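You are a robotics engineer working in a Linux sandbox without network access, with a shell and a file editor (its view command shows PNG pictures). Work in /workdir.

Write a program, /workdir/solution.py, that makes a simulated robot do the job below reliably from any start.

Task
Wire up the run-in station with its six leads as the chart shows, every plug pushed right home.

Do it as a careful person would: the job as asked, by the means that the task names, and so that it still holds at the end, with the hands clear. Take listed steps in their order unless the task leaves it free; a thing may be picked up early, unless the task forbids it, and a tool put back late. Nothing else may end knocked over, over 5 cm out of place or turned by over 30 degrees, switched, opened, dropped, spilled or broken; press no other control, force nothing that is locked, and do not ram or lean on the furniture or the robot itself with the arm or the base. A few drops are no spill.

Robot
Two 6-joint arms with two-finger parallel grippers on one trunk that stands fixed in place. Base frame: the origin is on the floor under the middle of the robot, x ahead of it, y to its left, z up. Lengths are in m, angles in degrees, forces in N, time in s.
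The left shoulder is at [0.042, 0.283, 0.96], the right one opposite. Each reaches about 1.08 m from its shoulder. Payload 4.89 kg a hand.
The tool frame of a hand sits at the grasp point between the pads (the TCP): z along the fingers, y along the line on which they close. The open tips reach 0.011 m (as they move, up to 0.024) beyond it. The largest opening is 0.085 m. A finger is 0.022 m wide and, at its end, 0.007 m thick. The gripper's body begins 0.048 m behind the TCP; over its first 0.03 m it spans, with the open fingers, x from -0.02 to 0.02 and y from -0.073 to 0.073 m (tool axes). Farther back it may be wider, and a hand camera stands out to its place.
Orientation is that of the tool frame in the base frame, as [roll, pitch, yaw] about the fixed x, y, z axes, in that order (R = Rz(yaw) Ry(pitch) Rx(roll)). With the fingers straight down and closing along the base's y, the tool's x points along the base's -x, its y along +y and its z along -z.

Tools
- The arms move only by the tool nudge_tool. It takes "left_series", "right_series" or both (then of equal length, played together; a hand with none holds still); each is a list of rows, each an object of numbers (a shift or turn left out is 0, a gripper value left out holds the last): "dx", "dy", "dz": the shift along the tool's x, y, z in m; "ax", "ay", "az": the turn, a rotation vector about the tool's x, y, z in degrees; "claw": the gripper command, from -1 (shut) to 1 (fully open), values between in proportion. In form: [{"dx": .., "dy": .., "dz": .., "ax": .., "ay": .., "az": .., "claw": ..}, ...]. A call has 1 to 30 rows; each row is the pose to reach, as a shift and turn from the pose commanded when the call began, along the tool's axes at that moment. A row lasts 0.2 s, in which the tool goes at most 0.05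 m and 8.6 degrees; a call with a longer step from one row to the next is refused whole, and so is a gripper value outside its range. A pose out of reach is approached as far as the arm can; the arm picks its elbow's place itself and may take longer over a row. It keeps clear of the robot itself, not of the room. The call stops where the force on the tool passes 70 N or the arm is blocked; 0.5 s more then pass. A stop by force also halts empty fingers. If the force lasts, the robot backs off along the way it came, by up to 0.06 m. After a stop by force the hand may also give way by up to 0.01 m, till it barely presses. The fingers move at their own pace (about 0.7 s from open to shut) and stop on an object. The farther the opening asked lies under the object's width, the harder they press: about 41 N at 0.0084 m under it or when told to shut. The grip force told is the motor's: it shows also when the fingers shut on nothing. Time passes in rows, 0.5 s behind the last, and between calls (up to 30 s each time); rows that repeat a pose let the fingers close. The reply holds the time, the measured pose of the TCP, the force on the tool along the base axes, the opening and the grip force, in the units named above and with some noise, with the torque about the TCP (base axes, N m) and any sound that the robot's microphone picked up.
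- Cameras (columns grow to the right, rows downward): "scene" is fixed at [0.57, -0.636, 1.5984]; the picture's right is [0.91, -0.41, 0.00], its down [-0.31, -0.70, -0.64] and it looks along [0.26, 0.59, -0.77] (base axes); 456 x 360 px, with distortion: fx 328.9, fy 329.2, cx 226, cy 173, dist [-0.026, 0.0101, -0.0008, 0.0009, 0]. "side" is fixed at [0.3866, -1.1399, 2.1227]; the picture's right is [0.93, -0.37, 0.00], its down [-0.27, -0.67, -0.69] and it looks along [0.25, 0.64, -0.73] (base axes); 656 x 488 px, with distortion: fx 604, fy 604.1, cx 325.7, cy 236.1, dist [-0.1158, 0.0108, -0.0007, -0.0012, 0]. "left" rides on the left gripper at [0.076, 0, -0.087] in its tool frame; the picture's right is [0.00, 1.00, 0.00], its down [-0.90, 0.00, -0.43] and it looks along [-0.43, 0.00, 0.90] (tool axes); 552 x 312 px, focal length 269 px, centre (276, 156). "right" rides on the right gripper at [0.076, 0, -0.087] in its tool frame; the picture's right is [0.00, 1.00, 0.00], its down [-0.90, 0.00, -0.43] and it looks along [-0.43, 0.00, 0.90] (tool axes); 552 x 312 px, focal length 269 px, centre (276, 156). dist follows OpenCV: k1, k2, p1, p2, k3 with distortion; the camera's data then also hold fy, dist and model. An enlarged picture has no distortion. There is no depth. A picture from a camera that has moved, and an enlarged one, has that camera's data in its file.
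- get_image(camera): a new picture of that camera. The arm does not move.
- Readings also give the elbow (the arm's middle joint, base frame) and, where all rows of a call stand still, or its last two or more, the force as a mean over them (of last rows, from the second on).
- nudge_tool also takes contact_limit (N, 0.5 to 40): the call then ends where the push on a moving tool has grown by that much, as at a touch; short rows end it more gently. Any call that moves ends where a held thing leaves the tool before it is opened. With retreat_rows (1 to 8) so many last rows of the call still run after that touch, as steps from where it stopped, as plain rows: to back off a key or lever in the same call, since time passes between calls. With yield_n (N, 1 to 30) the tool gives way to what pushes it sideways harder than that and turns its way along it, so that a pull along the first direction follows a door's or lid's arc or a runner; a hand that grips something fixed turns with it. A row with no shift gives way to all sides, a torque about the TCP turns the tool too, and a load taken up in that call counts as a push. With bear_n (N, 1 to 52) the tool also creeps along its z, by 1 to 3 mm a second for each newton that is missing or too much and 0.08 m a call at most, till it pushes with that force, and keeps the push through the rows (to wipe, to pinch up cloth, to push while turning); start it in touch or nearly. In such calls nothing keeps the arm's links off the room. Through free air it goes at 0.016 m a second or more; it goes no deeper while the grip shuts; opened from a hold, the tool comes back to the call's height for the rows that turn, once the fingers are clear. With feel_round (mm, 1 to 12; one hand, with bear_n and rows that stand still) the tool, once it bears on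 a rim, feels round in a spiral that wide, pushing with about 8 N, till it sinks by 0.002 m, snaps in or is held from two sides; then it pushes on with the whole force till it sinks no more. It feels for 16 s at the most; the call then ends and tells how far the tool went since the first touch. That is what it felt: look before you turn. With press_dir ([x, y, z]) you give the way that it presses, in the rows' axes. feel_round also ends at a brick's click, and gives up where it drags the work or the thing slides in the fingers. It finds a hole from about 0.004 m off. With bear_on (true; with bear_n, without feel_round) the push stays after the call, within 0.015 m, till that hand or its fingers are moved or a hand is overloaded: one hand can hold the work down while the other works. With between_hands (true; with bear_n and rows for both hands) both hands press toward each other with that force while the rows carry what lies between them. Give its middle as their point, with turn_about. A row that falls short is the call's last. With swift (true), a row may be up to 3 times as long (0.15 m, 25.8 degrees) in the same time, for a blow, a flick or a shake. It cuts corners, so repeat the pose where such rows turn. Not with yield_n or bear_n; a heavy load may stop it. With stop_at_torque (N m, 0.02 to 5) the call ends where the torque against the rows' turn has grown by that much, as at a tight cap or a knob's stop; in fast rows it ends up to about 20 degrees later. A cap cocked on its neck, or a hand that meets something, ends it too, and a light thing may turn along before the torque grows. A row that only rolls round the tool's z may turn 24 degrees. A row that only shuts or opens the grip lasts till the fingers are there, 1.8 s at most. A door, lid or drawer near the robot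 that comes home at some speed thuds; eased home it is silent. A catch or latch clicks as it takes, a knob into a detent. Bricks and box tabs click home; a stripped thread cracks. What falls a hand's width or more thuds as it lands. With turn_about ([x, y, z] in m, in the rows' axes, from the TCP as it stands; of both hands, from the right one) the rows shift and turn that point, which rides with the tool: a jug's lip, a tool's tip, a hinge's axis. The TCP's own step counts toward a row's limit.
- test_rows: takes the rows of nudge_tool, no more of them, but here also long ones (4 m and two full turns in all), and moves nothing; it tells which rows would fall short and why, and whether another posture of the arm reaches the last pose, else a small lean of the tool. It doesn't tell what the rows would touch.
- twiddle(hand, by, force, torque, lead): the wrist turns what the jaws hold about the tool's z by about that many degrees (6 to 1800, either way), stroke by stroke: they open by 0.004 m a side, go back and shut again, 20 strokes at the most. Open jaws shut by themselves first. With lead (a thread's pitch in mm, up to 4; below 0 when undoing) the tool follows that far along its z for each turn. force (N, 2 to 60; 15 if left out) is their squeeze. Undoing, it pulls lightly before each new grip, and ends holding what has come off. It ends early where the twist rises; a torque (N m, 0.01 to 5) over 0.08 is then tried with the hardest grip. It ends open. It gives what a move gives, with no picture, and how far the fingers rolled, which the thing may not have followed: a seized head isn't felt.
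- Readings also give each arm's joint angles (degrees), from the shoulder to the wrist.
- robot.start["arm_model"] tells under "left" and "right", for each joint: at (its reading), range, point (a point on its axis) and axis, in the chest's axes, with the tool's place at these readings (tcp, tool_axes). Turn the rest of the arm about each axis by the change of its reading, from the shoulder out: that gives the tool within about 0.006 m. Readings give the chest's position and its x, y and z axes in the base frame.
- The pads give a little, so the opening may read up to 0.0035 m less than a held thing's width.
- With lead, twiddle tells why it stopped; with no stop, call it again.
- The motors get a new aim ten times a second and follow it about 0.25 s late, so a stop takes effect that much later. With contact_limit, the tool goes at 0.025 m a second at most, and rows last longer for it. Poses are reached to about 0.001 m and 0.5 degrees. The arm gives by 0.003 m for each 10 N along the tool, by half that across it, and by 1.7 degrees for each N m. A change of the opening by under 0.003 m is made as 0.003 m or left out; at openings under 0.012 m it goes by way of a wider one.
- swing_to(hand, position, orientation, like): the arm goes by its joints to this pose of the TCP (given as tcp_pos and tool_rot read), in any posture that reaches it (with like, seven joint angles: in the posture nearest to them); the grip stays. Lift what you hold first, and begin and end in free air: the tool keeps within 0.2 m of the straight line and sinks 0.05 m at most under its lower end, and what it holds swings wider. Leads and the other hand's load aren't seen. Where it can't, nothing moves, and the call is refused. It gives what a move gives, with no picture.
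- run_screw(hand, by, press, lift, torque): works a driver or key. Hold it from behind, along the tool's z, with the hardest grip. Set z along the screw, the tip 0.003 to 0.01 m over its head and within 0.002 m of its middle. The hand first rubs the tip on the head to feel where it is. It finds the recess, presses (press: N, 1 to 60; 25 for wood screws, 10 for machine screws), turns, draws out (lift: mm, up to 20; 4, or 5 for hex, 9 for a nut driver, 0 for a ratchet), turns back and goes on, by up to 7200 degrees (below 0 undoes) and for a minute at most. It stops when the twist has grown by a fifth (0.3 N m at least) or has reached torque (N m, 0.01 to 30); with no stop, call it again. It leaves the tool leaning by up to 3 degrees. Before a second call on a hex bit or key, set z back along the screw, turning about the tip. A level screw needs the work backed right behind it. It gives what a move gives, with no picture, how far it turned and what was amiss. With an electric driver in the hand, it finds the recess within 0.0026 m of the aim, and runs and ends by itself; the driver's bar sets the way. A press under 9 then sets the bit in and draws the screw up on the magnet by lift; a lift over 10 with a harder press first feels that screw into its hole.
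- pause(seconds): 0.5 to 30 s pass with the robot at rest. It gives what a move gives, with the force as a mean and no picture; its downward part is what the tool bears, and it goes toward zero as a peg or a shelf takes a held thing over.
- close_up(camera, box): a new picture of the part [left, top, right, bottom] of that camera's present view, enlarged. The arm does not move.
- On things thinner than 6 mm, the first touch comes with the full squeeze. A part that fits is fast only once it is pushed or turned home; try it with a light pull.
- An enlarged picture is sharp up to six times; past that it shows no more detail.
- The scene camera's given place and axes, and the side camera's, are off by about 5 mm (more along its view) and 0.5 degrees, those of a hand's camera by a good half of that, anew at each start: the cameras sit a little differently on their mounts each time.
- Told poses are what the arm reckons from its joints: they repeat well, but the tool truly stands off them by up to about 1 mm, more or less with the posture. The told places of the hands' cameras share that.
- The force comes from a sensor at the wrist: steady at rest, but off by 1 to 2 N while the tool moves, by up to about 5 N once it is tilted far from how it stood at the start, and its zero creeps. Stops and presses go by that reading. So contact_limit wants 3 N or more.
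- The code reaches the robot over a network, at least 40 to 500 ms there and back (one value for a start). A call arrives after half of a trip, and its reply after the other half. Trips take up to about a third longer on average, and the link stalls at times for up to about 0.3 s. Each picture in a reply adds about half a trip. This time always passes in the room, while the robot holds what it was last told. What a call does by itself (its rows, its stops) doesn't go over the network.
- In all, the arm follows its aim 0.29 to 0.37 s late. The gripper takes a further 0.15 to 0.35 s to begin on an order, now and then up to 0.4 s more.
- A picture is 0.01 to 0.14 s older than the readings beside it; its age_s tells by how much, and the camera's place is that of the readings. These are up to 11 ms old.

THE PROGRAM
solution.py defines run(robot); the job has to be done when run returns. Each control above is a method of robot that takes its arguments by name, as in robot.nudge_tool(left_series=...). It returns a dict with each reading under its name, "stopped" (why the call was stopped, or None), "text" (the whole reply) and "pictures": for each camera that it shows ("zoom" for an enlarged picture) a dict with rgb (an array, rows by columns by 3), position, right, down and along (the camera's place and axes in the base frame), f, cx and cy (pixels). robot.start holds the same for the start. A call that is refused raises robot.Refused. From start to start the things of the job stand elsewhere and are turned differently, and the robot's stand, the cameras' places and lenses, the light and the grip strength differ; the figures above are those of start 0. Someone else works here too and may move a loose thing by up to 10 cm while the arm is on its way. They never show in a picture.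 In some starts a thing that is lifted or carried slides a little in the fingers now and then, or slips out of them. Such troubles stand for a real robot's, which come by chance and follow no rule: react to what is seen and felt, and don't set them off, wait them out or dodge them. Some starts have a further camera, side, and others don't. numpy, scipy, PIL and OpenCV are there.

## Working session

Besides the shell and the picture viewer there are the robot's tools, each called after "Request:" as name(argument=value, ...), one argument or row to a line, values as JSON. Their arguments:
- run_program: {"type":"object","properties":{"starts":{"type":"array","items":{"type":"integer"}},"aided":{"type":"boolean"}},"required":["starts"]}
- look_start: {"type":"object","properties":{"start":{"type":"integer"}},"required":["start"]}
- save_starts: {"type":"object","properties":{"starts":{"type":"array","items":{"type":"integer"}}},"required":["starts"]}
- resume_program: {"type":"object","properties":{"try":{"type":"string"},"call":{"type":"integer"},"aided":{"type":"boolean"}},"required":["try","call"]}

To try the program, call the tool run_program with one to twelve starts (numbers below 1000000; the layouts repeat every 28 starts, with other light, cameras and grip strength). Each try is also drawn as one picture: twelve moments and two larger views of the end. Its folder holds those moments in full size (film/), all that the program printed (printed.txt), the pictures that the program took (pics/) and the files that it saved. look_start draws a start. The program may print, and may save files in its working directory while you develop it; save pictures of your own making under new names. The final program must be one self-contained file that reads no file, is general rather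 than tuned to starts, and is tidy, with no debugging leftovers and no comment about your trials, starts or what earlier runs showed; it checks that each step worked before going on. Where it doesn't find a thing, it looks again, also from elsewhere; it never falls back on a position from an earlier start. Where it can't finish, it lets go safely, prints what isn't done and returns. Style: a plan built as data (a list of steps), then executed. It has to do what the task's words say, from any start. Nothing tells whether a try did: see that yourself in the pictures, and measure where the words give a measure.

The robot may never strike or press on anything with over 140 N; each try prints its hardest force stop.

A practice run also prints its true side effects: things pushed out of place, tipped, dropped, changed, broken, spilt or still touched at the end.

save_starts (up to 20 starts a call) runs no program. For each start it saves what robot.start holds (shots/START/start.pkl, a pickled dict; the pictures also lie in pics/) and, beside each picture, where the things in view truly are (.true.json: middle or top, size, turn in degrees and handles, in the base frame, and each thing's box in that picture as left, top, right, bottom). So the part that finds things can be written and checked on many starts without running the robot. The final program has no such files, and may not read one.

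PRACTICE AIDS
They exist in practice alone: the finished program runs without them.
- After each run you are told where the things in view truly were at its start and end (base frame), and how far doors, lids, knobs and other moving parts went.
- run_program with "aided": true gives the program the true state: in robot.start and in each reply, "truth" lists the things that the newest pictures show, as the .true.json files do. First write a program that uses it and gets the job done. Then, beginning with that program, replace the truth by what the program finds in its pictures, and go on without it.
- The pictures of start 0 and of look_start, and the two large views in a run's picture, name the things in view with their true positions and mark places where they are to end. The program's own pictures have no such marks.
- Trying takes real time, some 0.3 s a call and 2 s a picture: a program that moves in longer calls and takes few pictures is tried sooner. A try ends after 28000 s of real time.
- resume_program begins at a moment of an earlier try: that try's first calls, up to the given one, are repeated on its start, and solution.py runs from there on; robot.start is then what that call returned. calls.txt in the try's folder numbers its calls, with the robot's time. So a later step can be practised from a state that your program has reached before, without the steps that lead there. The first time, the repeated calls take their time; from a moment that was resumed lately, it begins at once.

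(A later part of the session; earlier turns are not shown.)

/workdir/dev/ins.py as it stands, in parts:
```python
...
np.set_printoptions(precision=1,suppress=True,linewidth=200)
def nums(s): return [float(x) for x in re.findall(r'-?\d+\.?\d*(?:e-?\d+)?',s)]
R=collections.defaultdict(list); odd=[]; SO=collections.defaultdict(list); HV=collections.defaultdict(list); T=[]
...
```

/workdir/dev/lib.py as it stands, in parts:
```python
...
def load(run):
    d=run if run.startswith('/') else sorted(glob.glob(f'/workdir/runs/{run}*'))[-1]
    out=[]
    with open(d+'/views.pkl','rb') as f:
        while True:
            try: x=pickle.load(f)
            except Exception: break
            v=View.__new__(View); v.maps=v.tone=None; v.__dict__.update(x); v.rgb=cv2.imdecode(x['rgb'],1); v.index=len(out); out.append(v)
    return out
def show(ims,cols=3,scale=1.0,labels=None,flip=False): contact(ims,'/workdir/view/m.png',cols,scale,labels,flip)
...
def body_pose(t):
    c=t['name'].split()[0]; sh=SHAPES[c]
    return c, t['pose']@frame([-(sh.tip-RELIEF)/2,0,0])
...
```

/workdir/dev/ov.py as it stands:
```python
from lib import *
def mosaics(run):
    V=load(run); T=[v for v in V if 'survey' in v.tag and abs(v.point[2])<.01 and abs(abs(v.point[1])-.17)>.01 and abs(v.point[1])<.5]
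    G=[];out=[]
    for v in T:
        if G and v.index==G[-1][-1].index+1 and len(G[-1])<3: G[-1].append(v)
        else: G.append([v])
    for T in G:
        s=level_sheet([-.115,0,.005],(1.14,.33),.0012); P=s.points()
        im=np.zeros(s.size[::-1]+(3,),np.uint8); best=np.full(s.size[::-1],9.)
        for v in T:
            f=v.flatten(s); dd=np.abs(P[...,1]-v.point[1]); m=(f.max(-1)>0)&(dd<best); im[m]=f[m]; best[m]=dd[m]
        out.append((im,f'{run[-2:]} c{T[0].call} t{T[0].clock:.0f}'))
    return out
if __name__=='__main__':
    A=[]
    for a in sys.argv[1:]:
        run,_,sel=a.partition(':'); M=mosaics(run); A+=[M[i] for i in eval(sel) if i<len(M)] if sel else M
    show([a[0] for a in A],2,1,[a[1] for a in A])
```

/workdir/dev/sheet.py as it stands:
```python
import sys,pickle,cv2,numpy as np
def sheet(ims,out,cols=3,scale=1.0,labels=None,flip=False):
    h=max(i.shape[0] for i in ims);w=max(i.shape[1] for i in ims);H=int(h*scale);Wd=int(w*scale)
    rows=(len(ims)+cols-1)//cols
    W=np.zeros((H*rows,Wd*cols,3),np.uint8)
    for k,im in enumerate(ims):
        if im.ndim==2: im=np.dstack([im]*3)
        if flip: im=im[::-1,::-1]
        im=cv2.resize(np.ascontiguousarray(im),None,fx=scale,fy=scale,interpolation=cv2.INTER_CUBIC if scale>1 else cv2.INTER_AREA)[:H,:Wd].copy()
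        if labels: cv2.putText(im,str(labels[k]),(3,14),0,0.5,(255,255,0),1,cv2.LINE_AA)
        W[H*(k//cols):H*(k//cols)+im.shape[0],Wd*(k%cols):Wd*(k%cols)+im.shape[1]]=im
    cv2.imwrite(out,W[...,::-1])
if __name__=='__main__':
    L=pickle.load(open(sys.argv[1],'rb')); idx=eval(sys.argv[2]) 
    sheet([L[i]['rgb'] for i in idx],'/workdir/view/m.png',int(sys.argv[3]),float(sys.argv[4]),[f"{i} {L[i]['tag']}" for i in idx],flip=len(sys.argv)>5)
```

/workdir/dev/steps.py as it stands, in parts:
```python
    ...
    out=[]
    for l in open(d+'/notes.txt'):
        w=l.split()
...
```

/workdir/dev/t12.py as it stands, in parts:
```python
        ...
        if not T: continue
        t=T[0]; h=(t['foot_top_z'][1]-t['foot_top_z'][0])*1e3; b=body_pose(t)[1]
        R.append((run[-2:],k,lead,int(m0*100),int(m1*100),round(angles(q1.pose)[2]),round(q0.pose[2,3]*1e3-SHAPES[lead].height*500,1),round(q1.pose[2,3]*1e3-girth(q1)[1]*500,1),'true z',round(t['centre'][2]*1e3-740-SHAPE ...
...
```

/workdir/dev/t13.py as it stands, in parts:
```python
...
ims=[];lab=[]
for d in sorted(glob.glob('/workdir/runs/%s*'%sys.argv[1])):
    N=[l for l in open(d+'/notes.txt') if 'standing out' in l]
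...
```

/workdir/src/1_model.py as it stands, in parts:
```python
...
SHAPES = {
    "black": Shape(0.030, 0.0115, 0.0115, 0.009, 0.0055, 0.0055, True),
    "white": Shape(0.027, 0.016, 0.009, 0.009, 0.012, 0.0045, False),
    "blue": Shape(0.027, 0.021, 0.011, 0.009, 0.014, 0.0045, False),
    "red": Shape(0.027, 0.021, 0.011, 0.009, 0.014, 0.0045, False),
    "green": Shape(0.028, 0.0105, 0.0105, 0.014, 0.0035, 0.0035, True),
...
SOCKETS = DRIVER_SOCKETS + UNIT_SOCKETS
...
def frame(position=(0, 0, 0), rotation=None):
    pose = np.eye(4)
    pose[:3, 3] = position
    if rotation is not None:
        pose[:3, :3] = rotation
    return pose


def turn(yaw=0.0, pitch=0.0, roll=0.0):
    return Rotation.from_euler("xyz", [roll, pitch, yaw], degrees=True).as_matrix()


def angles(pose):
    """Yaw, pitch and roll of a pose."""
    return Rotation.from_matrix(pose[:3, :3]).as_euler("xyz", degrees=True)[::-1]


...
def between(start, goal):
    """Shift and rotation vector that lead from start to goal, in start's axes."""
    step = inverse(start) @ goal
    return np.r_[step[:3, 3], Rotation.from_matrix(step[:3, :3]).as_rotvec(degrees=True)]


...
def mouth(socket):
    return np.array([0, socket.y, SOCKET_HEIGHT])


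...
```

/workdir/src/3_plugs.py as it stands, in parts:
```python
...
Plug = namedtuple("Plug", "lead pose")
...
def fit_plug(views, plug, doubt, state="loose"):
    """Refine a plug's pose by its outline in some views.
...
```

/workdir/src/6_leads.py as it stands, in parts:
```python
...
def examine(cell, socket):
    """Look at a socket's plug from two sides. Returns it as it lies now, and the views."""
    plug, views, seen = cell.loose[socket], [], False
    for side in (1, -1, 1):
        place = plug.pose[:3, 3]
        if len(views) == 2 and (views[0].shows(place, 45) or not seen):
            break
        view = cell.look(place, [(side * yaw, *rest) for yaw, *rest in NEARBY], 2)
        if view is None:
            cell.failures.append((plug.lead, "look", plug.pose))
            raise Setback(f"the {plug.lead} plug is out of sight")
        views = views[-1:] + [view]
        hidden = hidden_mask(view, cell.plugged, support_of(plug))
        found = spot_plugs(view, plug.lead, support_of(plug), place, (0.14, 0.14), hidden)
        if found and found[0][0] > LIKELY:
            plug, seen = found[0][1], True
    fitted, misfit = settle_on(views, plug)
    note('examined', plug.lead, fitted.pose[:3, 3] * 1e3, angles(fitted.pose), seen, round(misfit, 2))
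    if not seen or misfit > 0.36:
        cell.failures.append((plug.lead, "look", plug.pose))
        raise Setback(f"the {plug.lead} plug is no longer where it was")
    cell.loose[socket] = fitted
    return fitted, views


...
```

```bash
cd /workdir/dev && cat > hd.py <<'E'
from lib import *
import re
def nums(s): return [float(x) for x in re.findall(r'-?\d+\.?\d*(?:e-?\d+)?',s)]
for d in sorted(glob.glob('/workdir/runs/%s*'%sys.argv[1])):
    V=None; N=open(d+'/notes.txt').read().splitlines()
    for i,l in enumerate(N):
        w=l.split()
        if w[2]=='examined': ex=nums(l.split(w[3])[1])
        if w[2]=='closed': gap=w[3]
        if w[2]=='in' and w[4] in ('red','blue') and N[i-1].split()[2] in ('closed','haul'):
            V=V or load(d); n=nums(l.split(w[4])[1])
            if i+2>=len(N) or N[i+1].split()[2]!='socket' or N[i+2].split()[2]!='entered': continue
            name=N[i+1].split('socket ')[1].split(' [')[0].replace(' None',''); s=next(s for s in SOCKETS if s.name==name)
            v=V[int(N[i+1].split()[1][1:])-1]
            T=[t for t in v.truth if w[4] in t['name']]
            if not T: continue
            t=min(T,key=lambda t:np.linalg.norm(t['pose'][:3,3]-mouth(s))); b=body_pose(t)[1]
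            e=nums(N[i+2].split('entered')[1]); f=nums(N[i+3].split('felt')[1]) if 'felt' in N[i+3] else None
            print(d.split('start')[1],v.index,w[4][0],'ex z%.0f p%.0f r%.0f'%(ex[2],ex[4],ex[5]),'g',gap,'fit p%.1f r%.1f'%(n[4],n[3]),'| true y%.1f z%.1f'%((b[1,3]-s.y)*1e3,t['centre'][2]*1e3-774),'yaw',round((angles(b)[0]+90)%180-90),'tilt',t['tilt'],'h',round((t['foot_top_z'][1]-t['foot_top_z'][0])*1e3),'| e',e[0],f and f[:4:1])
E
python hd.py 019
```

```text
100 47 r ex z7 p-0 r-6 g 20.7 fit p-0.5 r-1.3 | true y-0.3 z1.0 yaw 0 tilt 90 h 11 | e 3.5 None
100 62 b ex z6 p1 r8 g 20.7 fit p-1.0 r3.3 | true y-0.7 z0.0 yaw 0 tilt 90 h 13 | e 2.3 [5.4, -3.6, -0.7, 4.9]
100 143 r ex z9 p7 r3 g 20.7 fit p0.3 r0.1 | true y-0.7 z1.0 yaw 0 tilt 77 h 21 | e 0.3 [4.1, -4.9, 1.0, 6.2]
100 158 b ex z10 p5 r-7 g 21.3 fit p2.4 r0.4 | true y0.3 z-1.0 yaw 0 tilt 79 h 19 | e -1.5 [0.7, -8.3, 1.0, 4.3]
100 225 b ex z12 p16 r-14 g 22.7 fit p4.4 r-2.6 | true y0.3 z1.0 yaw 3 tilt 73 h 27 | e 1.2 [5.7, -3.3, 0.6, 6.6]
101 44 r ex z7 p0 r-6 g 20.7 fit p-0.3 r-0.4 | true y0.4 z0.0 yaw 0 tilt 90 h 12 | e 3.1 None
101 59 b ex z7 p-0 r8 g 21.3 fit p-0.2 r0.5 | true y0.1 z0.0 yaw 0 tilt 90 h 12 | e 4.2 None
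101 112 b ex z7 p1 r2 g 20.7 fit p0.3 r-0.5 | true y0.1 z1.0 yaw 0 tilt 87 h 14 | e 0.4 [4.9, -4.1, -0.9, 1.0]
101 121 r ex z11 p12 r-7 g 21.6 fit p4.4 r-0.9 | true y0.1 z1.0 yaw 1 tilt 76 h 23 | e 1.0 [3.6, -5.4, 0.6, 3.5]
103 63 b ex z8 p2 r9 g 20.9 fit p1.9 r0.4 | true y-0.2 z2.0 yaw 0 tilt 82 h 17 | e 4.5 None
103 112 r ex z5 p-0 r2 g 21.2 fit p-0.4 r-0.3 | true y-0.0 z0.0 yaw 0 tilt 90 h 11 | e 4.3 None
103 167 r ex z6 p0 r4 g 21.2 fit p-0.4 r-0.3 | true y-1.2 z0.0 yaw 0 tilt 90 h 11 | e 1.6 [3.7, -5.3, 1.4, 2.7]
103 185 b ex z7 p1 r-9 g 21.2 fit p-0.2 r-0.0 | true y1.0 z1.0 yaw 0 tilt 90 h 12 | e 1.8 [5.0, -4.0, 1.8, 2.2]
109 93 r ex z6 p-0 r-6 g 20.8 fit p-1.0 r-0.2 | true y-1.0 z0.0 yaw 0 tilt 94 h 14 | e 4.6 None
109 132 b ex z8 p-0 r9 g 21.1 fit p-0.1 r0.2 | true y1.2 z0.0 yaw 0 tilt 90 h 11 | e 1.7 [2.2, -6.8, -0.8, -0.6]
109 240 r ex z7 p-2 r-7 g 21.1 fit p-0.3 r0.9 | true y0.2 z0.0 yaw 0 tilt 90 h 12 | e 2.2 [5.5, -3.5, -1.3, 2.7]
109 249 b ex z9 p7 r-3 g 20.8 fit p0.4 r0.9 | true y0.0 z3.0 yaw 1 tilt 71 h 26 | e -0.1 [2.2, -6.8, 0.7, 4.9]
84 58 b ex z8 p-3 r4 g 20.7 fit p-0.1 r-1.9 | true y0.7 z-1.0 yaw 0 tilt 90 h 12 | e 0.8 [2.4, -6.6, 1.2, 0.9]
84 116 r ex z7 p0 r-4 g 21.1 fit p-0.3 r-1.0 | true y-0.1 z0.0 yaw 0 tilt 90 h 12 | e 1.5 [2.2, -6.8, 2.6, 1.4]
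84 154 b ex z7 p0 r-3 g 20.7 fit p0.1 r0.2 | true y0.7 z0.0 yaw 0 tilt 90 h 11 | e 5.2 None
84 209 r ex z7 p1 r4 g 20.7 fit p-0.3 r0.0 | true y-0.3 z0.0 yaw 0 tilt 90 h 12 | e 0.1 [0.9, -8.1, -0.1, 3.6]
84 221 b ex z7 p-0 r-2 g 20.7 fit p-0.2 r0.0 | true y-0.1 z0.0 yaw 0 tilt 90 h 11 | e 1.2 [4.6, -4.4, 2.0, 2.4]
84 237 r ex z8 p1 r9 g 21.1 fit p0.1 r1.7 | true y-0.3 z0.0 yaw 0 tilt 88 h 12 | e 1.6 [2.7, -6.3, -1.1, -0.4]
86 80 r ex z7 p1 r-4 g 20.9 fit p-0.4 r-0.6 | true y-1.1 z0.0 yaw 0 tilt 90 h 11 | e 1.9 [3.1, -5.9, -0.8, 0.2]
86 99 b ex z7 p-1 r9 g 20.9 fit p-0.1 r0.6 | true y0.0 z-1.0 yaw 0 tilt 90 h 11 | e 0.8 [2.7, -6.3, 0.2, 1.3]
86 188 b ex z8 p1 r-11 g 21.3 fit p0.6 r-0.1 | true y-0.4 z0.0 yaw 0 tilt 86 h 14 | e -1.5 [3.0, -6.0, -1.7, 0.3]
86 193 r ex z7 p0 r5 g 20.9 fit p-0.3 r0.1 | true y0.1 z-1.0 yaw -1 tilt 90 h 11 | e 0.6 [2.1, -6.9, -1.5, 0.1]
88 51 r ex z6 p-1 r-5 g 20.7 fit p-0.5 r-0.3 | true y-0.1 z1.0 yaw 0 tilt 90 h 11 | e 2.1 [2.8, -6.2, 0.4, -0.5]
88 70 b ex z8 p-0 r9 g 20.7 fit p-0.0 r0.5 | true y-0.4 z-1.0 yaw 0 tilt 90 h 12 | e 0.2 [1.5, -7.5, -0.3, 0.1]
88 86 b ex z12 p21 r-1 g 20.7 fit p3.5 r-1.2 | true y0.6 z1.0 yaw 0 tilt 72 h 25 | e 0.3 [2.3, -6.7, -1.3, 6.3]
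88 103 b ex z12 p24 r3 g 20.7 fit p2.9 r-0.6 | true y0.6 z0.0 yaw 0 tilt 65 h 30 | e 1.0 [0.8, -8.2, 0.5, -0.3]
88 146 r ex z7 p-1 r-1 g 20.7 fit p-0.4 r-0.0 | true y-0.4 z-1.0 yaw 0 tilt 90 h 11 | e 2.2 [3.4, -5.6, 0.6, 1.1]
88 160 b ex z8 p1 r-5 g 20.7 fit p-0.2 r0.1 | true y-0.4 z0.0 yaw 0 tilt 90 h 11 | e 4.3 None
88 165 b ex z13 p25 r3 g 21.3 fit p3.1 r-1.0 | true y-0.4 z0.0 yaw -1 tilt 66 h 29 | e -0.3 [1.2, -7.8, -0.9, 8.5]
88 189 b ex z14 p23 r-6 g 21.7 fit p2.8 r0.8 | true y0.7 z-1.0 yaw 2 tilt 63 h 33 | e -0.7 [-0.5, -9.5, 0.5, -0.7]
88 201 b ex z14 p26 r-5 g 21.3 fit p1.0 r4.2 | true y-0.3 z-1.0 yaw 2 tilt 62 h 34 | e -2.5 [-2.5, -11.5, 0.2, -0.6]
88 220 b ex z16 p23 r-5 g 21.7 fit p1.6 r6.1 | true y-0.3 z-2.0 yaw 2 tilt 64 h 34 | e -4.6 [-4.6, -13.6, -1.7, -1.5]
89 60 r ex z6 p0 r-3 g 21.2 fit p-1.2 r-4.0 | true y-0.2 z0.0 yaw 0 tilt 90 h 13 | e 1.9 [5.3, -3.7, 2.9, 2.0]
89 75 b ex z7 p0 r5 g 20.9 fit p-0.1 r0.3 | true y0.1 z-1.0 yaw 0 tilt 90 h 11 | e 4.2 None
89 181 b ex z8 p2 r-7 g 20.9 fit p1.7 r-0.0 | true y-0.2 z2.0 yaw 0 tilt 82 h 18 | e 1.7 [1.6, -7.4, 2.2, 2.1]
89 216 r ex z9 p6 r4 g 21.2 fit p1.9 r-0.3 | true y0.1 z1.0 yaw 0 tilt 82 h 18 | e -1.6 [2.3, -6.7, -0.5, 0.5]
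92 49 r ex z6 p0 r-4 g 20.7 fit p-0.5 r-1.1 | true y-0.5 z1.0 yaw 0 tilt 90 h 11 | e 3.6 None
92 68 b ex z8 p-0 r6 g 20.7 fit p-0.0 r-0.1 | true y-0.0 z-1.0 yaw 0 tilt 90 h 11 | e 1.5 [4.4, -4.6, 0.5, 4.0]
92 167 b ex z11 p6 r-9 g 20.7 fit p3.3 r-0.2 | true y-0.0 z0.0 yaw 0 tilt 80 h 20 | e -0.9 [2.2, -6.8, -0.7, 3.8]
92 244 b ex z7 p-3 r2 g 20.7 fit p-0.1 r-0.2 | true y-0.5 z1.0 yaw 0 tilt 90 h 11 | e 3.4 None
92 249 r ex z7 p-0 r3 g 20.7 fit p-0.2 r0.5 | true y-0.0 z-1.0 yaw 0 tilt 90 h 11 | e 2.5 [4.1, -4.9, 0.6, 2.4]
93 36 r ex z6 p0 r-5 g 21.2 fit p-0.9 r-0.2 | true y1.1 z1.0 yaw 0 tilt 94 h 15 | e 4.3 None
93 60 b ex z7 p-0 r10 g 20.8 fit p-0.1 r0.1 | true y-0.6 z0.0 yaw 0 tilt 90 h 11 | e 2.9 None
93 107 r ex z7 p-1 r-2 g 20.8 fit p-0.1 r0.4 | true y-1.6 z-2.0 yaw 0 tilt 91 h 12 | e 1.2 [2.6, -6.4, 0.6, 1.6]
97 45 b ex z7 p0 r9 g 20.7 fit p-0.7 r-0.3 | true y-0.7 z-1.0 yaw 0 tilt 94 h 14 | e 2.5 [3.6, -5.4, 0.1, -0.4]
97 77 r ex z6 p-1 r-4 g 21.3 fit p-0.5 r-2.0 | true y0.5 z0.0 yaw 0 tilt 90 h 11 | e 2.9 None
97 123 r ex z6 p-0 r6 g 20.7 fit p-0.2 r0.2 | true y0.3 z-1.0 yaw 0 tilt 90 h 11 | e 2.1 [3.5, -5.5, 0.5, 0.2]
97 140 b ex z6 p0 r-7 g 20.7 fit p-0.0 r-0.4 | true y0.5 z0.0 yaw 1 tilt 90 h 11 | e 4.7 None
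98 63 r ex z7 p-2 r2 g 21.2 fit p-0.3 r-0.7 | true y-0.3 z0.0 yaw 0 tilt 90 h 11 | e 3.8 None
98 78 b ex z6 p0 r6 g 20.9 fit p-0.3 r0.5 | true y0.2 z0.0 yaw 0 tilt 90 h 11 | e 3.5 None
98 119 b ex z8 p2 r-6 g 21.2 fit p0.9 r-0.0 | true y0.2 z0.0 yaw 0 tilt 85 h 15 | e 2.4 [2.9, -6.1, -0.3, 0.7]
98 145 r ex z6 p2 r-0 g 20.9 fit p-0.0 r0.3 | true y0.2 z0.0 yaw -1 tilt 88 h 13 | e 4.5 None
```

```bash
cd /workdir/dev; show(){ d=../runs/019_start$1; awk -v a=$2 -v b=$3 '$1>=a && $1<=b' $d/moves.txt | cut -c1-210; echo; }; grep -n "v210 \|v71 " ../runs/019_start84/notes.txt | head -3; grep "v71 " ../runs/019_start88/notes.txt | head -3;  c=$(grep "v210 entered" ../runs/019_start84/notes.txt | cut -d' ' -f1); show 84 $((c-1)) $((c+10)); c=$(grep "v71 entered" ../runs/019_start88/notes.txt | cut -d' ' -f1); show 88 $((c-1)) $((c+24))
```

```text
331:837 v210 socket DRIVER OUT 2 [ 0. -0. -0.]
332:840 v210 entered 0.1 [-8.9 -0.   0.3] 0
333:841 v210 felt 0.9 [-8.1 -0.1  3.6] [ -2.5   3.9 -13.5] 0
282 v71 socket DOCK B [ 0.  -0.1  0.3]
285 v71 entered 0.2 [-8.8 -0.2  0.4] 0
286 v71 felt 1.5 [-7.5 -0.3  0.1] [-9.  10.5  1.5] 0
839 2089.8 r steady_force<insert [-35.1 -18.7  54.2] [  0.1 -10.1  -0.2] F [0.4 1.4 0. ] g 21.1 38.9
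840 2092.5 r enter<insert [-29.8 -19.   55. ] [ 0.1 -9.6  0.1] F [ 0.3  1.2 -0.7] g 21.1 38.3 stopped in row 10 (right hand): the force on the tool changed by as much as was asked; the
841 2110.1 r enter<insert [-29.  -19.1  58.3] [ 0.7 -7.8 -2.5] F [ -2.5   3.9 -13.5] g 20.7 38.9 the right tool went since the first touch: [0.0007, 0.0003, 0.0036]
842 2113.0 r insert<connect [-103.   -20.3   77.3] [  0.2 -11.1  -0.3] F [ 1.9  1.2 -0.6] g 20.7 39.0
844 2117.3 r carry<aim [-50.2 -17.8  55.3] [ -0.2 -10.3  -0.3] F [ 0.7  1.2 -0.2] g 20.7 38.9
846 2119.5 r carry<insert [-34.8 -19.8  54.8] [ 0.2 -9.9 -0.6] F [ 0.2  1.3 -0.5] g 20.7 38.2
847 2120.9 r steady_force<insert [-34.9 -19.7  54.7] [ 0.2 -9.9 -0.6] F [ 0.6  1.3 -0.6] g 20.7 38.3
848 2123.1 r enter<insert [-31.9 -19.6  55.2] [ 0.2 -9.8 -0.6] F [-0.4  1.  -0.3] g 20.7 38.9 stopped in row 7 (right hand): the force on the tool changed by as much as was asked; the 
849 2135.4 r enter<insert [-29.1 -18.6  58.3] [-0.4 -9.2 -0.4] F [ 0.1  1.5 -0.6] g 20.7 38.4 the right tool went since the first touch: [0.0028, 0.0005, 0.0035] stopped in row 2 (right hand): it sank and bears
850 2138.4 r insert<connect [-105.4  -19.2   70.8] [ 0.  -9.8 -0.6] F [ 1.9  1.2 -0.9] g 20.7 39.1

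284 728.0 r steady_force<insert [ -34.6 -182.4   54.3] [-0.  -9.7 -0.6] F [ 0.7 -0.1 -0.9] g 21.3 28.7
285 730.6 r enter<insert [ -29.6 -183.2   55. ] [ 0.3 -9.9 -0.3] F [-0.9  0.2 -1.5] g 20.7 28.8 stopped in row 10 (right hand): the force on the tool changed by as much as was asked; the
286 748.1 r enter<insert [ -28.3 -183.3   54.7] [ 0.9 -9.7 -1.4] F [-9.  10.5  1.5] g 20.7 28.9 the right tool went since the first touch: [0.0015, -0.0002, -0.0001]
287 751.0 r insert<connect [-103.2 -186.8   69.6] [  0.1 -10.6  -1.9] F [ 1.4 -0.1 -1.3] g 21.3 28.7
289 754.9 r carry<aim [ -50.6 -183.5   53.5] [ -0.2 -10.1  -0.1] F [ 1.  -0.3 -1.2] g 21.3 28.4
291 756.9 r carry<insert [ -34.8 -182.9   54.7] [ -0.2 -10.   -0.1] F [ 0.1 -0.1 -0.8] g 21.3 28.7
292 758.1 r steady_force<insert [ -34.7 -182.9   54.8] [ -0.2 -10.1  -0.1] F [ 0.1  0.2 -0.8] g 21.3 28.5
293 760.7 r enter<insert [ -29.4 -183.5   55.1] [ 0.3 -9.5 -0.2] F [-0.7  0.3 -1.3] g 21.3 29.5 stopped in row 10 (right hand): the force on the tool changed by as much as was asked; the
294 778.1 r enter<insert [ -28.2 -184.2   54.7] [-0.7 -9.8  2. ] F [-5.8 -9.3 -1. ] g 21.3 28.6 the right tool went since the first touch: [0.0015, -0.0006, -0.0002]
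295 781.0 r insert<connect [-104.5 -179.9   70.6] [  0.5 -10.4   0.1] F [ 1.1  0.4 -1.7] g 20.7 28.9
297 785.0 r carry<aim [ -50.1 -182.9   53.4] [-0.  -9.8  0.4] F [ 0.4  0.2 -0.7] g 20.7 29.1
299 786.9 r carry<insert [ -34.5 -183.8   55.1] [ -0.  -10.3   0.1] F [ 0.   0.6 -1. ] g 20.7 28.7
300 788.2 r steady_force<insert [ -34.5 -183.7   55.2] [ -0.  -10.3   0.1] F [ 0.1  0.3 -1.1] g 20.7 27.9
301 790.8 r enter<insert [ -28.4 -183.5   54.7] [ -0.1 -10.4   0.5] F [ 2.5 -0.3 -2.7] g 20.7 28.5 stopped in row 10 (right hand): the force on the tool changed by as much as was asked; the
302 808.3 r enter<insert [ -27.5 -183.1   55. ] [-0.7 -9.3  0.4] F [ -7.8 -11.5  -6.5] g 20.7 28.8 the right tool went since the first touch: [0.0007, 0.0004, 0.0001]
303 811.2 r insert<connect [-104.4 -179.2   73.6] [  0.6 -10.7   0.9] F [ 1.1  0.5 -1.5] g 21.3 28.9
304 812.4 r recover<attempt [-104.4 -179.1   73.7] [  0.6 -10.7   0.9] F [ 1.2  0.3 -1.7] g 21.3 29.1
305 814.7 r touch_down<lay_down [-104.1 -179.1   39.7] [  0.6 -10.7   0.9] F [ 1.   0.8 -1. ] g 21.3 28.9
306 817.2 r touch_down<lay_down [-104.  -179.4   26.9] [  0.6 -10.7   0.9] F [0.8 0.2 0.7] g 21.3 29.2 stopped in row 10 (right hand): the force on the tool changed by as much as was asked; the
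307 818.5 r lay_down<recover [-104.2 -179.2   27.8] [  0.6 -10.7   0.9] F [ 0.9  0.6 -0.2] g 21.3 28.6
308 821.0 r set_gap<let_go [-104.2 -179.2   28. ] [  0.6 -10.7   0.9] F [ 0.7  0.4 -0.3] g 27.2 1.0
309 823.1 r let_go<lay_down [-109.6 -179.7  107. ] [  0.6 -10.7   0.9] F [ 0.   0.8 -1.8] g 26.8 0.6
```

```bash
cd /workdir/dev && cat > flip.py <<'E'
from lib import *
import re,collections
def nums(s): return [float(x) for x in re.findall(r'-?\d+\.?\d*(?:e-?\d+)?',s)]
C=collections.defaultdict(list)
for d in sorted(sum([glob.glob('/workdir/runs/%s*'%a) for a in sys.argv[1:]],[])):
    N=open(d+'/notes.txt').read().splitlines(); TR=[]
    with open(d+'/views.pkl','rb') as f:
        while True:
            try: TR.append(pickle.load(f)['truth'])
            except Exception: break
    for i,l in enumerate(N):
        w=l.split()
        if w[2]=='socket' and i+1<len(N) and 'entered' in N[i+1]:
            name=l.split('socket ')[1].split(' [')[0].replace(' None',''); s=next(s for s in SOCKETS if s.name==name)
            if SHAPES[s.lead].round: continue
            T=[t for t in TR[int(w[1][1:])-1] if s.lead in t['name']]
            if not T: continue
            t=min(T,key=lambda t:np.linalg.norm(t['pose'][:3,3]-mouth(s)))
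            j=i+1; seq=[]
            while j<len(N) and N[j].split()[2] in ('entered','felt','pressed'): seq.append(N[j]); j+=1
            snap=seq[-1].split()[-1]!='0'; pressed=any('pressed' in x for x in seq)
            flipped=abs(angles(t['pose'])[0])>90
            C[s.lead,'flipped' if flipped else 'upright','level' if abs(t['tilt']-90)<7 else 'pitched'].append(('S' if snap else 'p' if pressed else '-',d.split('start')[1],name))
for k,v in sorted(C.items()): print(k,dict(collections.Counter(x[0] for x in v)),[x[1]+x[0] for x in v if x[0]!='S'] if k[2]=='level' else '')
E
python flip.py 016 019
```

```text
('blue', 'flipped', 'level') {'S': 5} []
('blue', 'upright', 'level') {'p': 2, 'S': 25, '-': 9} ['56p', '59-', '59p', '64-', '109-', '84-', '84-', '84-', '88-', '88-', '88-']
('blue', 'upright', 'pitched') {'-': 23, 'p': 4, 'S': 1} 
('red', 'flipped', 'level') {'S': 5, '-': 3} ['84-', '84-', '84-']
('red', 'flipped', 'pitched') {'p': 1} 
('red', 'upright', 'level') {'S': 31, '-': 3} ['84-', '84-', '86-']
('red', 'upright', 'pitched') {'S': 1, '-': 1} 
('white', 'flipped', 'level') {'S': 2} []
('white', 'upright', 'level') {'S': 33, '-': 1} ['88-']
```

```bash
cd /workdir/dev && cat > prof.py <<'E'
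import sys,glob,re
def nums(s): return [float(x) for x in re.findall(r'-?\d+\.?\d*(?:e-?\d+)?',s)]
for d in sorted(sum([glob.glob('/workdir/runs/%s*'%a) for a in sys.argv[2:]],[])):
    out=[]
    for l in open(d+'/notes.txt'):
        w=l.split()
        if w[2]=='in':
            lead=w[4]
            if lead in sys.argv[1]: out.append(' | '+lead[0])
        if w[2] in('entered','felt','pressed','seated') and lead in sys.argv[1]:
            n=nums(l.split(w[2])[1])
            out.append({'entered':f' e{n[0]}','felt':f' f{n[0]}','pressed':f' {n[0]:.0f}:{12-n[1]:.1f}' if n[0]!=18 else '','seated':f' ={9+n[3]:.1f}' if len(n)>3 else ''}[w[2]]+('!' if w[2]!='seated' and n[-1] and n[0]!=18 else ''))
    print(d.split('start')[1],''.join(out)[:420])
E
python prof.py red,blue 019
```

```text
100  | r e3.5 26:8.3! =8.2 | b e2.3 f5.4 26:5.9 38:14.0! =13.7 | r e0.3 f4.1 26:4.5 38:8.3 46:12.0 =11.2 | b e-1.5 f0.7 | b e-1.4 f1.0 | b e-1.6 f2.0 | b e1.2 f5.7 26:6.2 38:8.9 46:13.1 =12.6
101  | r e3.1 26:7.9! =7.7 | b e4.2 26:8.8! =8.6 | b e0.4 f4.9 26:9.6! =10.0 | r e1.0 f3.6 26:3.7 38:12.1! =11.8
103  | b e4.5 26:8.0 38:10.5! =10.6 | r e4.3 26:8.8! =8.6 | r e1.6 f3.7 26:3.9 38:8.1 46:12.3! =12.3 | b e1.8 f5.0 26:5.1 38:7.9 46:11.3! =10.7
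109  | r e4.6 26:8.8! =8.5 | b e1.7 f2.2 | b e1.5 f7.0! =7.1 | r e2.2 f5.5 26:5.9 38:12.0! =11.6 | b e-0.1 f2.2 | b e2.5 26:2.9 38:8.1 46:14.1 =15.0
84  | b e0.8 f2.4 | b e-2.5 f1.3 | b e-2.1 f0.5 | r e1.5 f2.2 | r e1.8 f2.1 | r e1.9 f4.9 26:5.3 38:10.3 46:13.2! =13.0 | b e5.2 26:8.2! =7.9 | r e0.1 f0.9 | r e-2.0 f0.8 | r e-2.1 f1.1 | b e1.2 f4.6 26:6.6 38:10.6! =10.2 | r e1.6 f2.7 26:3.8 38:10.7! =10.7
86  | r e1.9 f3.1 26:4.0 38:9.6! =9.9 | b e0.8 f2.7 26:7.2! =7.1 | b e-1.5 f3.0 26:3.7 38:9.7! =9.1 | r e0.6 f2.1 | r e1.4 f4.7 26:7.7 38:10.3! =10.1
88  | r e2.1 f2.8 26:7.7! =7.4 | b e0.2 f1.5 | b e0.4 f1.6 | b e1.4 f2.3 | b e0.3 f2.3 | b e1.2 f3.8 26:4.3 38:5.8 46:10.4 =9.9 | b e1.0 f0.8 | b e0.6 f0.7 | b e0.8 f0.9 | r e2.2 f3.4 26:4.5 38:10.3! =10.5 | b e4.3 26:8.1! =8.0 | b e-0.3 f1.2 | b e0.4 f3.2 26:3.5 38:5.3 46:16.0 =15.2 | b e-0.7 f-0.5 | b e-2.1 f-2.1 | b e-1.8 f0.4 | b e-2.5 f-2.5 | b e-2.6 f-2.6 | b e-2.6 f-2.4 | b e-4.6 f-4.6 | b e-4.5 f-4.3 | b e-4.2 f
89  | r e1.9 f5.3 26:6.2 38:11.0! =10.8 | b e4.2 26:7.1! =6.9 | b e1.7 f1.6 | b e-1.4 f2.4 | b e-1.4 f2.6 26:3.0 38:8.8 46:14.5! =14.3 | r e-1.6 f2.3 | r e1.8 f3.3 26:3.5 38:8.8! =8.7
92  | r e3.6 26:5.0 38:9.9! =9.9 | b e1.5 f4.4 26:5.4 38:10.0! =10.1 | b e-0.9 f2.2 | b e-0.8 f2.5 | b e-0.8 f2.3 | b e3.4 26:8.0! =8.0 | r e2.5 f4.1 26:8.3! =8.0
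93  | r e4.3 26:9.8! =9.8 | b e2.9 26:7.9! =7.7 | r e1.2 f2.6 26:7.9! =7.9
97  | b e2.5 f3.6 26:9.0! =8.9 | r e2.9 26:6.9 38:10.4! =9.7 | r e2.1 f3.5 26:3.7 38:9.7! =9.6 | b e4.7 26:8.8! =8.7
98  | r e3.8 26:8.2! =7.9 | b e3.5 26:8.5! =8.2 | b e2.4 f2.9 26:7.6! =7.5 | r e4.5 26:9.1! =9.1
```

```bash
cd /workdir/dev && cat > ov2.py <<'E'
from ov import *
# for each run: the first mosaic with all six unit plugs in (or the most), and the last
A=[]
for run in sys.argv[1:]:
    V=load(run); M=mosaics(run); P={v.call:len(v.plugged) for v in V}
    n=[P[int(m[1].split()[1][1:])] for m in M]
    first=next((i for i,k in enumerate(n) if k>=5),0)
    A+=[(M[i][0],run.split('start')[1]+M[i][1][2:]) for i in (first,-1)]
show([a[0] for a in A],2,1,[a[1] for a in A])
E
python ov2.py 019_start89 019_start92 019_start93 019_start100 019_start109
```

```text
(no output)
```

View /workdir/view/m.png

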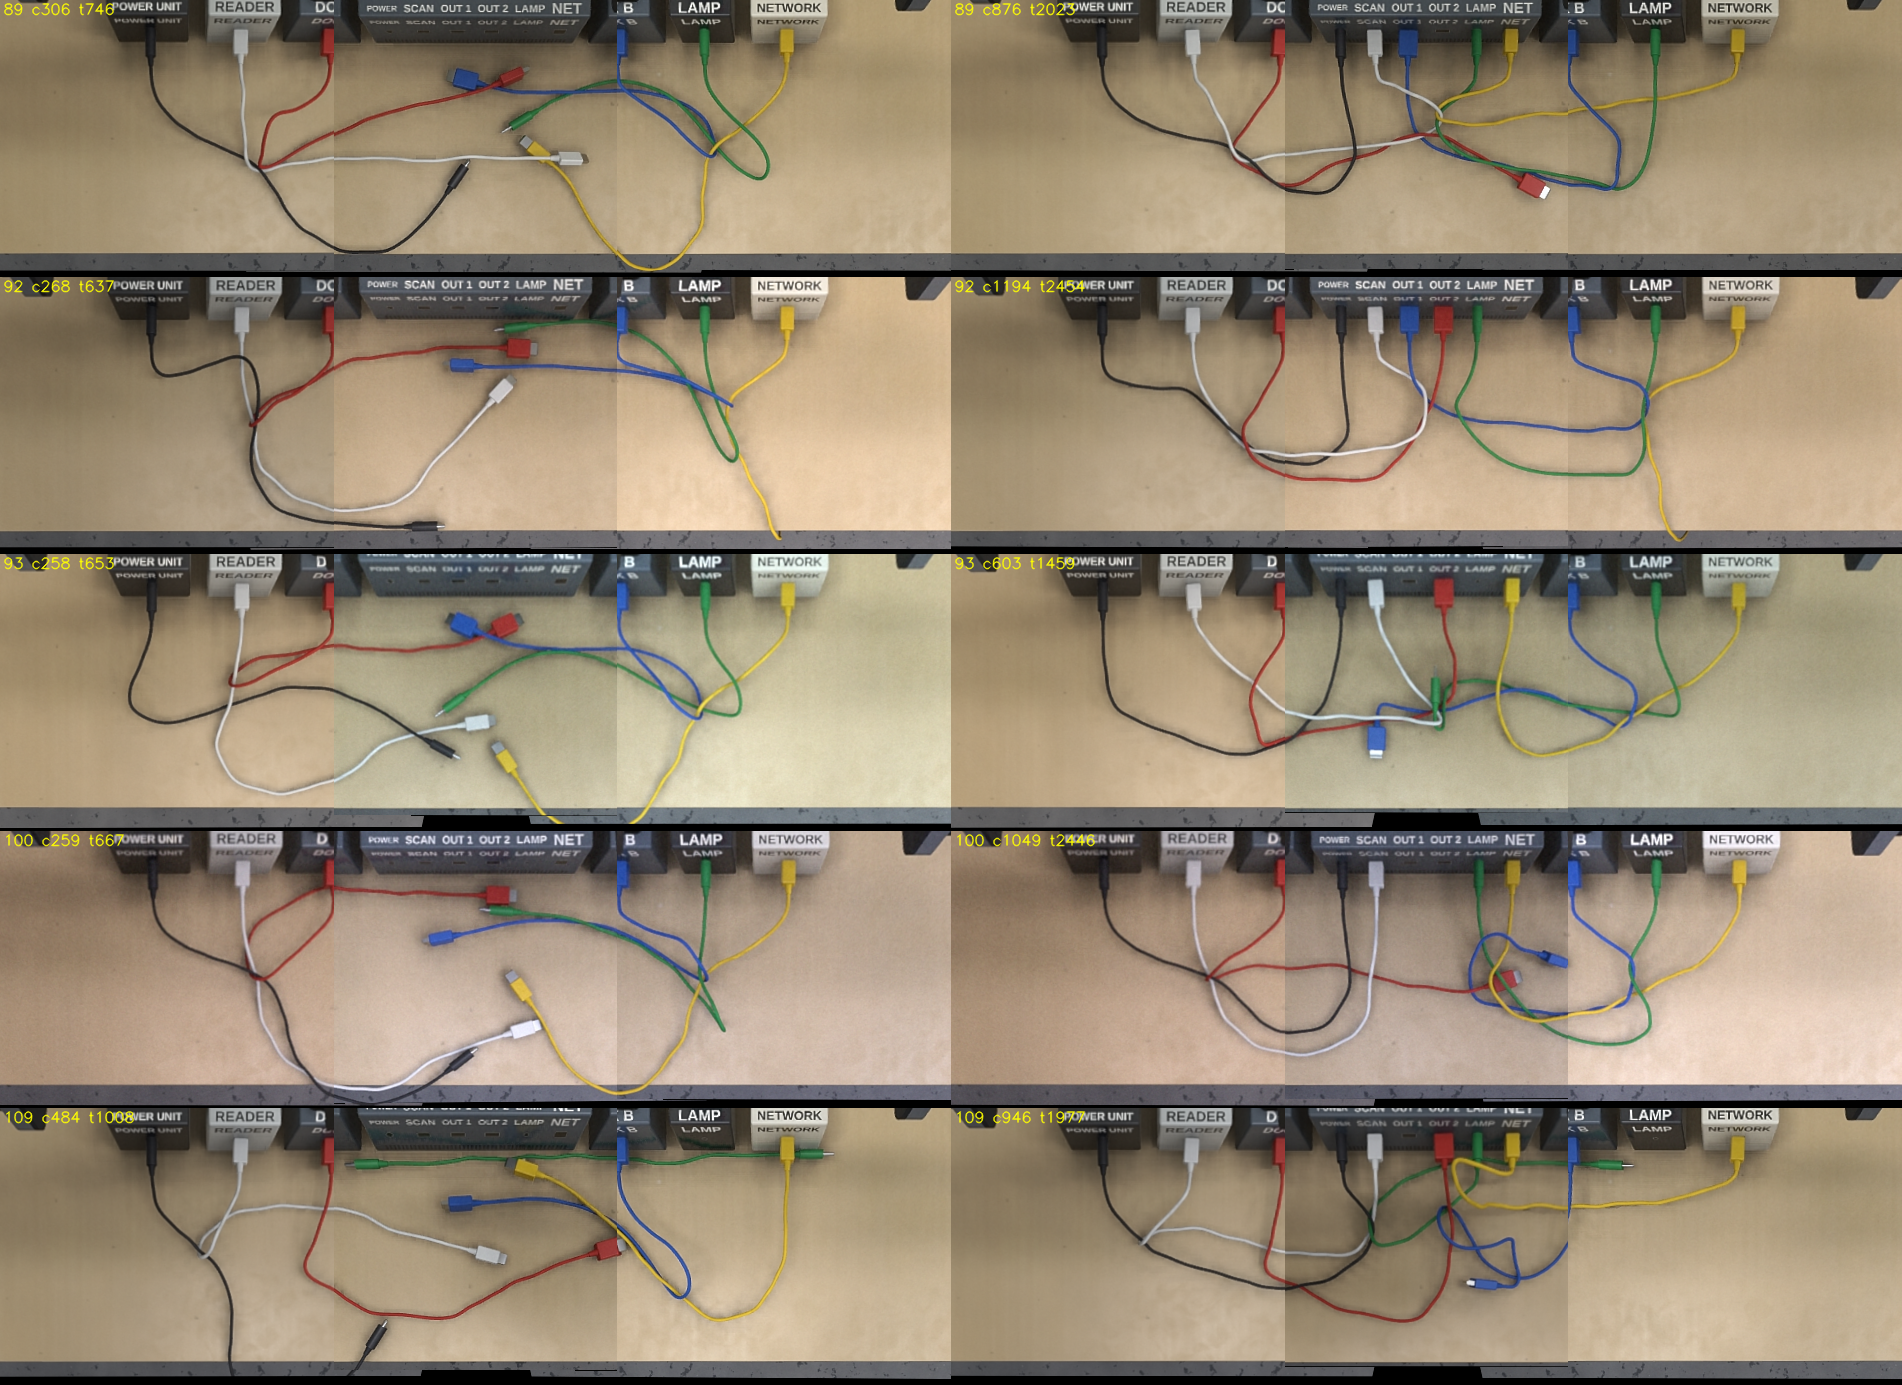

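```bash
cd /workdir/dev && sed -n 7,16p ../runs/019_start109/notes.txt | cut -c1-140; awk '$1>=365 && $1<=445' ../runs/019_start86/notes.txt | grep -v survey | cut -c1-130 | head -14;  awk '$1>=38 && $1<=44' ../runs/019_start86/moves.txt | cut -c1-150; awk '$1>=128 && $1<=134' ../runs/019_start86/moves.txt | cut -c1-150; awk '$1>=536 && $1<=543' ../runs/019_start93/moves.txt | cut -c1-150; awk '$1>=528 && $1<=543' ../runs/019_start93/notes.txt | cut -c1-150; grep -h haul ../runs/019_start{86,89,92,93}/notes.txt | cut -d' ' -f4- | tr '\n' '|'
```

```text
53 v25 STEP draw_out LAMP 87.6
58 v27 examined green [  52.7 -280.2   69.1] [-175.4   -5.3    0.1] True 0.28
60 v28 SETBACK the green plug cannot be got at
83 v38 survey black [[-187, 349, 6, 90], [-222, -180, 6, -90]]
83 v38 survey white [[-114, 356, 4, 90], [-102, -174, 4, -82]]
83 v38 survey blue [[-53, 157, 6, 90], [-69, -373, 6, -90]]
83 v38 survey red [[-87, 275, 6, 90], [-150, -250, 5, -97]]
83 v38 survey green [[-18, 128, 5, 90], [48, -280, 71, -82]]
83 v38 survey yellow [[-41, 13, 6, 112], [-93, -449, 6, -60]]
83 v38 STEP draw_out LAMP 139.3
370 v108 examined blue [-75.    2.8  11.9] [106.4   0.6  86.6] True 0.13
370 v108 STEP draw_out DRIVER LAMP 830.6
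374 v110 examined green [ -22.9 -159.8    6. ] [75.9 -0.1  0. ] True 0.2
376 v111 ways [(100, 'rake')]
380 v111 rake green 10.2 [ -16.8 -152.9   25.6]
386 v113 examined green [ -26.4 -159.8    8. ] [78.8  1.4  0. ] True 0.1
388 v114 ways [(131, 'rake')]
392 v114 rake green 10.5 [ -16.8 -153.    25.6]
398 v116 examined green [ -27.8 -159.7    8.2] [79.1  1.1 -0. ] True 0.1
400 v117 ways [(162, 'rake')]
404 v117 rake green 9.7 [ -16.8 -152.8   25.6]
410 v119 examined green [ -27.8 -159.5    8.4] [77.1  2.1  0. ] True 0.12
412 v120 ways [(193, 'rake')]
416 v120 rake green 8.8 [ -16.8 -152.6   25.6]
39 63.6 r travel<look [ 18.1 299.9 384.8] [-0.1 -0.1  0.1] F [ 0.1 -0.4  0.2] g 85.1 0.0
41 68.8 r travel<look [-208.1 -550.1  308.4] [ 0.2 -9.9  0. ] F [ 0.3  0.7 -0.1] g 85.1 0.1
43 71.2 r travel<look [-115.3 -340.2  329.8] [-0.4  7.7 -0.1] F [ 0.1 -0.1  0.4] g 85.1 0.1
128 244.3 r travel<look [ 52.2  -0.5 395.7] [0.3 8.3 0.2] F [-0.1 -0.1  1.1] g 85.1 0.0
130 247.0 r travel<look [ 16.6 300.  383.6] [ 0.  -0.1  0. ] F [-0.4 -0.   0.6] g 85.1 0.0
132 252.2 r travel<look [-208.4 -549.4  310.3] [ -0.3 -10.1  -0.2] F [-0.4  1.1  0.3] g 85.1 0.2
134 254.6 r travel<look [-117.4 -339.5  329.5] [0.1 8.2 0.1] F [-0.4  0.1  0.4] g 85.1 0.0
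536 1317.2 r travel<look [-176.8   46.6  141.7] [55.  -0.1 -0.1] F [-0.7  0.7  0.8] g 85.2 0.1
538 1321.8 r travel<look [-178.6   70.1  141. ] [-54.9  -0.1  -0. ] F [-0.5  0.2  0.7] g 85.2 0.0
540 1327.1 r park<make_room [-411.9 -499.4  398.2] [-0.2 -0.4  0.3] F [-0.3  0.9  0.1] g 85.2 0.0
541 1330.9 l travel<look [-117.4   58.6  327.8] [-0.2  8.3 -0.1] F [-0.9 -0.   0.5] g 85.2 0.1
543 1333.9 l travel<look [-117.8  340.9  329.7] [-0.1  8.2  0.2] F [-0.9  0.6  0.4] g 85.2 0.1
535 v127 survey black []
535 v127 survey white []
535 v127 survey blue [[-170, 58, 6, -180]]
535 v127 survey red []
535 v127 survey green [[-111, -11, 5, 0]]
535 v127 survey yellow []
535 v127 STEP connect DRIVER OUT 1 1313.7
539 v129 examined blue [-170.8   59.     7.8] [178.9  -0.1 -27.5] True 0.18
542 v130 ways [(14, 'body'), (19, 'body'), (24, 'body'), (33, 'body'), (215, 'body')]
542 v130 SETBACK no free way for the left hand
POWER UNIT 321 615 -119 15|READER 462 577 -110 15|DOCK A 337 501 -161 0|NETWORK -276 -615 -173 0|LAMP -504 -577 -110 0|DOCK B -406 -501 -110 0|POWER UNIT 301 615 -173 0|READER 446 577 -139 0|DOCK A 337 501 -123 0|NETWORK -328 -615 -146 0|LAMP -452 -577 -110 0|DOCK B -426 -501 -110 0|POWER UNIT 419 615 -188 0|READER 274 577 -137 0|DOCK A 405 501 -110 0|NETWORK -335 -615 -190 0|LAMP -339 -577 -137 0|POWER UNIT 294 615 -110 0|READER 374 577 -190 0|DOCK A 340 501 -110 0|NETWORK -377 -615 -179 0|LAMP -476 -577 -110 0|DOCK B -405 -501 -117 0|
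```

```bash
cd /workdir/dev && cat > t15.py <<'E'
from lib import *
import re,collections
def nums(s): return [float(x) for x in re.findall(r'-?\d+\.?\d*(?:e-?\d+)?',s)]
R=collections.defaultdict(list)
for d in sorted(sum([glob.glob('/workdir/runs/%s*'%a) for a in sys.argv[1:]],[])):
    V=load(d); N=open(d+'/notes.txt').read().splitlines()
    for i,l in enumerate(N):
        w=l.split()
        if w[2]=='in' and N[i-1].split()[2] in ('closed','haul'):
            lead=w[4]; n=nums(l.split(lead)[1]); v=V[int(w[1][1:])-1]
            held=frame(np.array(n[7:10])*1e-3,turn(pitch=-n[10]-180)) 
            best=None
            for sg in (1,-1):
                h=frame(np.array(n[7:10])*1e-3,turn(pitch=sg*n[10]-180)); p=v.tool@h
                if best is None or abs(p[2,0])<abs(best[2,0]): best=p
            plug=Plug(lead,best); T=[t for t in v.truth if lead in t['name']]
            if not T: continue
            t=min(T,key=lambda t:np.linalg.norm(t['pose'][:3,3]-best[:3,3]))
            q,m=fit_plug([v],plug,(0.002,0.0005,0.0008,0.1 if SHAPES[lead].round else 5,8,0.7),'held')
            c=between(plug.pose,q.pose); R[lead].append((90-t['tilt'],round(c[4]),round(c[0]*1e3,1),round(m*100))); v.maps=None
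for k,r in R.items():
    r=np.array(r); lv=r[np.abs(r[:,0])<3]
    print(k,len(lv),'level: pitch',np.percentile(lv[:,1],[0,10,50,90,100]),'x',np.percentile(lv[:,2],[0,50,100]),'others',[tuple(int(a) for a in x[[0,1,3]]) for x in r[np.abs(r[:,0])>=3]])
E
python t15.py 019
```

```text
black 19 level: pitch [-7.   1.8  3.   3.   4. ] x [-2.3  1.8  2.6] others [(-4, 0, 17), (-7, -1, 14), (6, 9, 15), (-6, -3, 16), (4, 6, 16)]
white 22 level: pitch [-4.   0.1  2.   2.   4. ] x [-1.9  1.6  2.3] others [(3, 6, 12), (-3, -1, 10)]
red 20 level: pitch [-9.  -6.3 -2.  -1.9 -1. ] x [0.4 2.  3.1] others [(13, 8, 15), (18, 15, 11), (-4, -6, 11), (8, 5, 11), (-4, -6, 11)]
green 18 level: pitch [-8.  -4.6 -3.  -2.  -1. ] x [0.4 1.9 3.1] others [(7, 3, 13), (6, 3, 9), (3, -1, 9), (4, 0, 9)]
blue 16 level: pitch [-14.   -6.5  -2.   -1.    0. ] x [-0.3  2.2  3.5] others [(11, 8, 11), (21, 18, 14), (3, 0, 9), (10, 6, 9), (16, 0, 37), (4, 2, 9), (21, 19, 11), (25, 22, 13), (27, 24, 15), (27, 24, 16), (28, 25, 16), (28, 26, 16), (8, 5, 11), (14, 11, 10), (-4, -5, 9), (5, 2, 10)]
```

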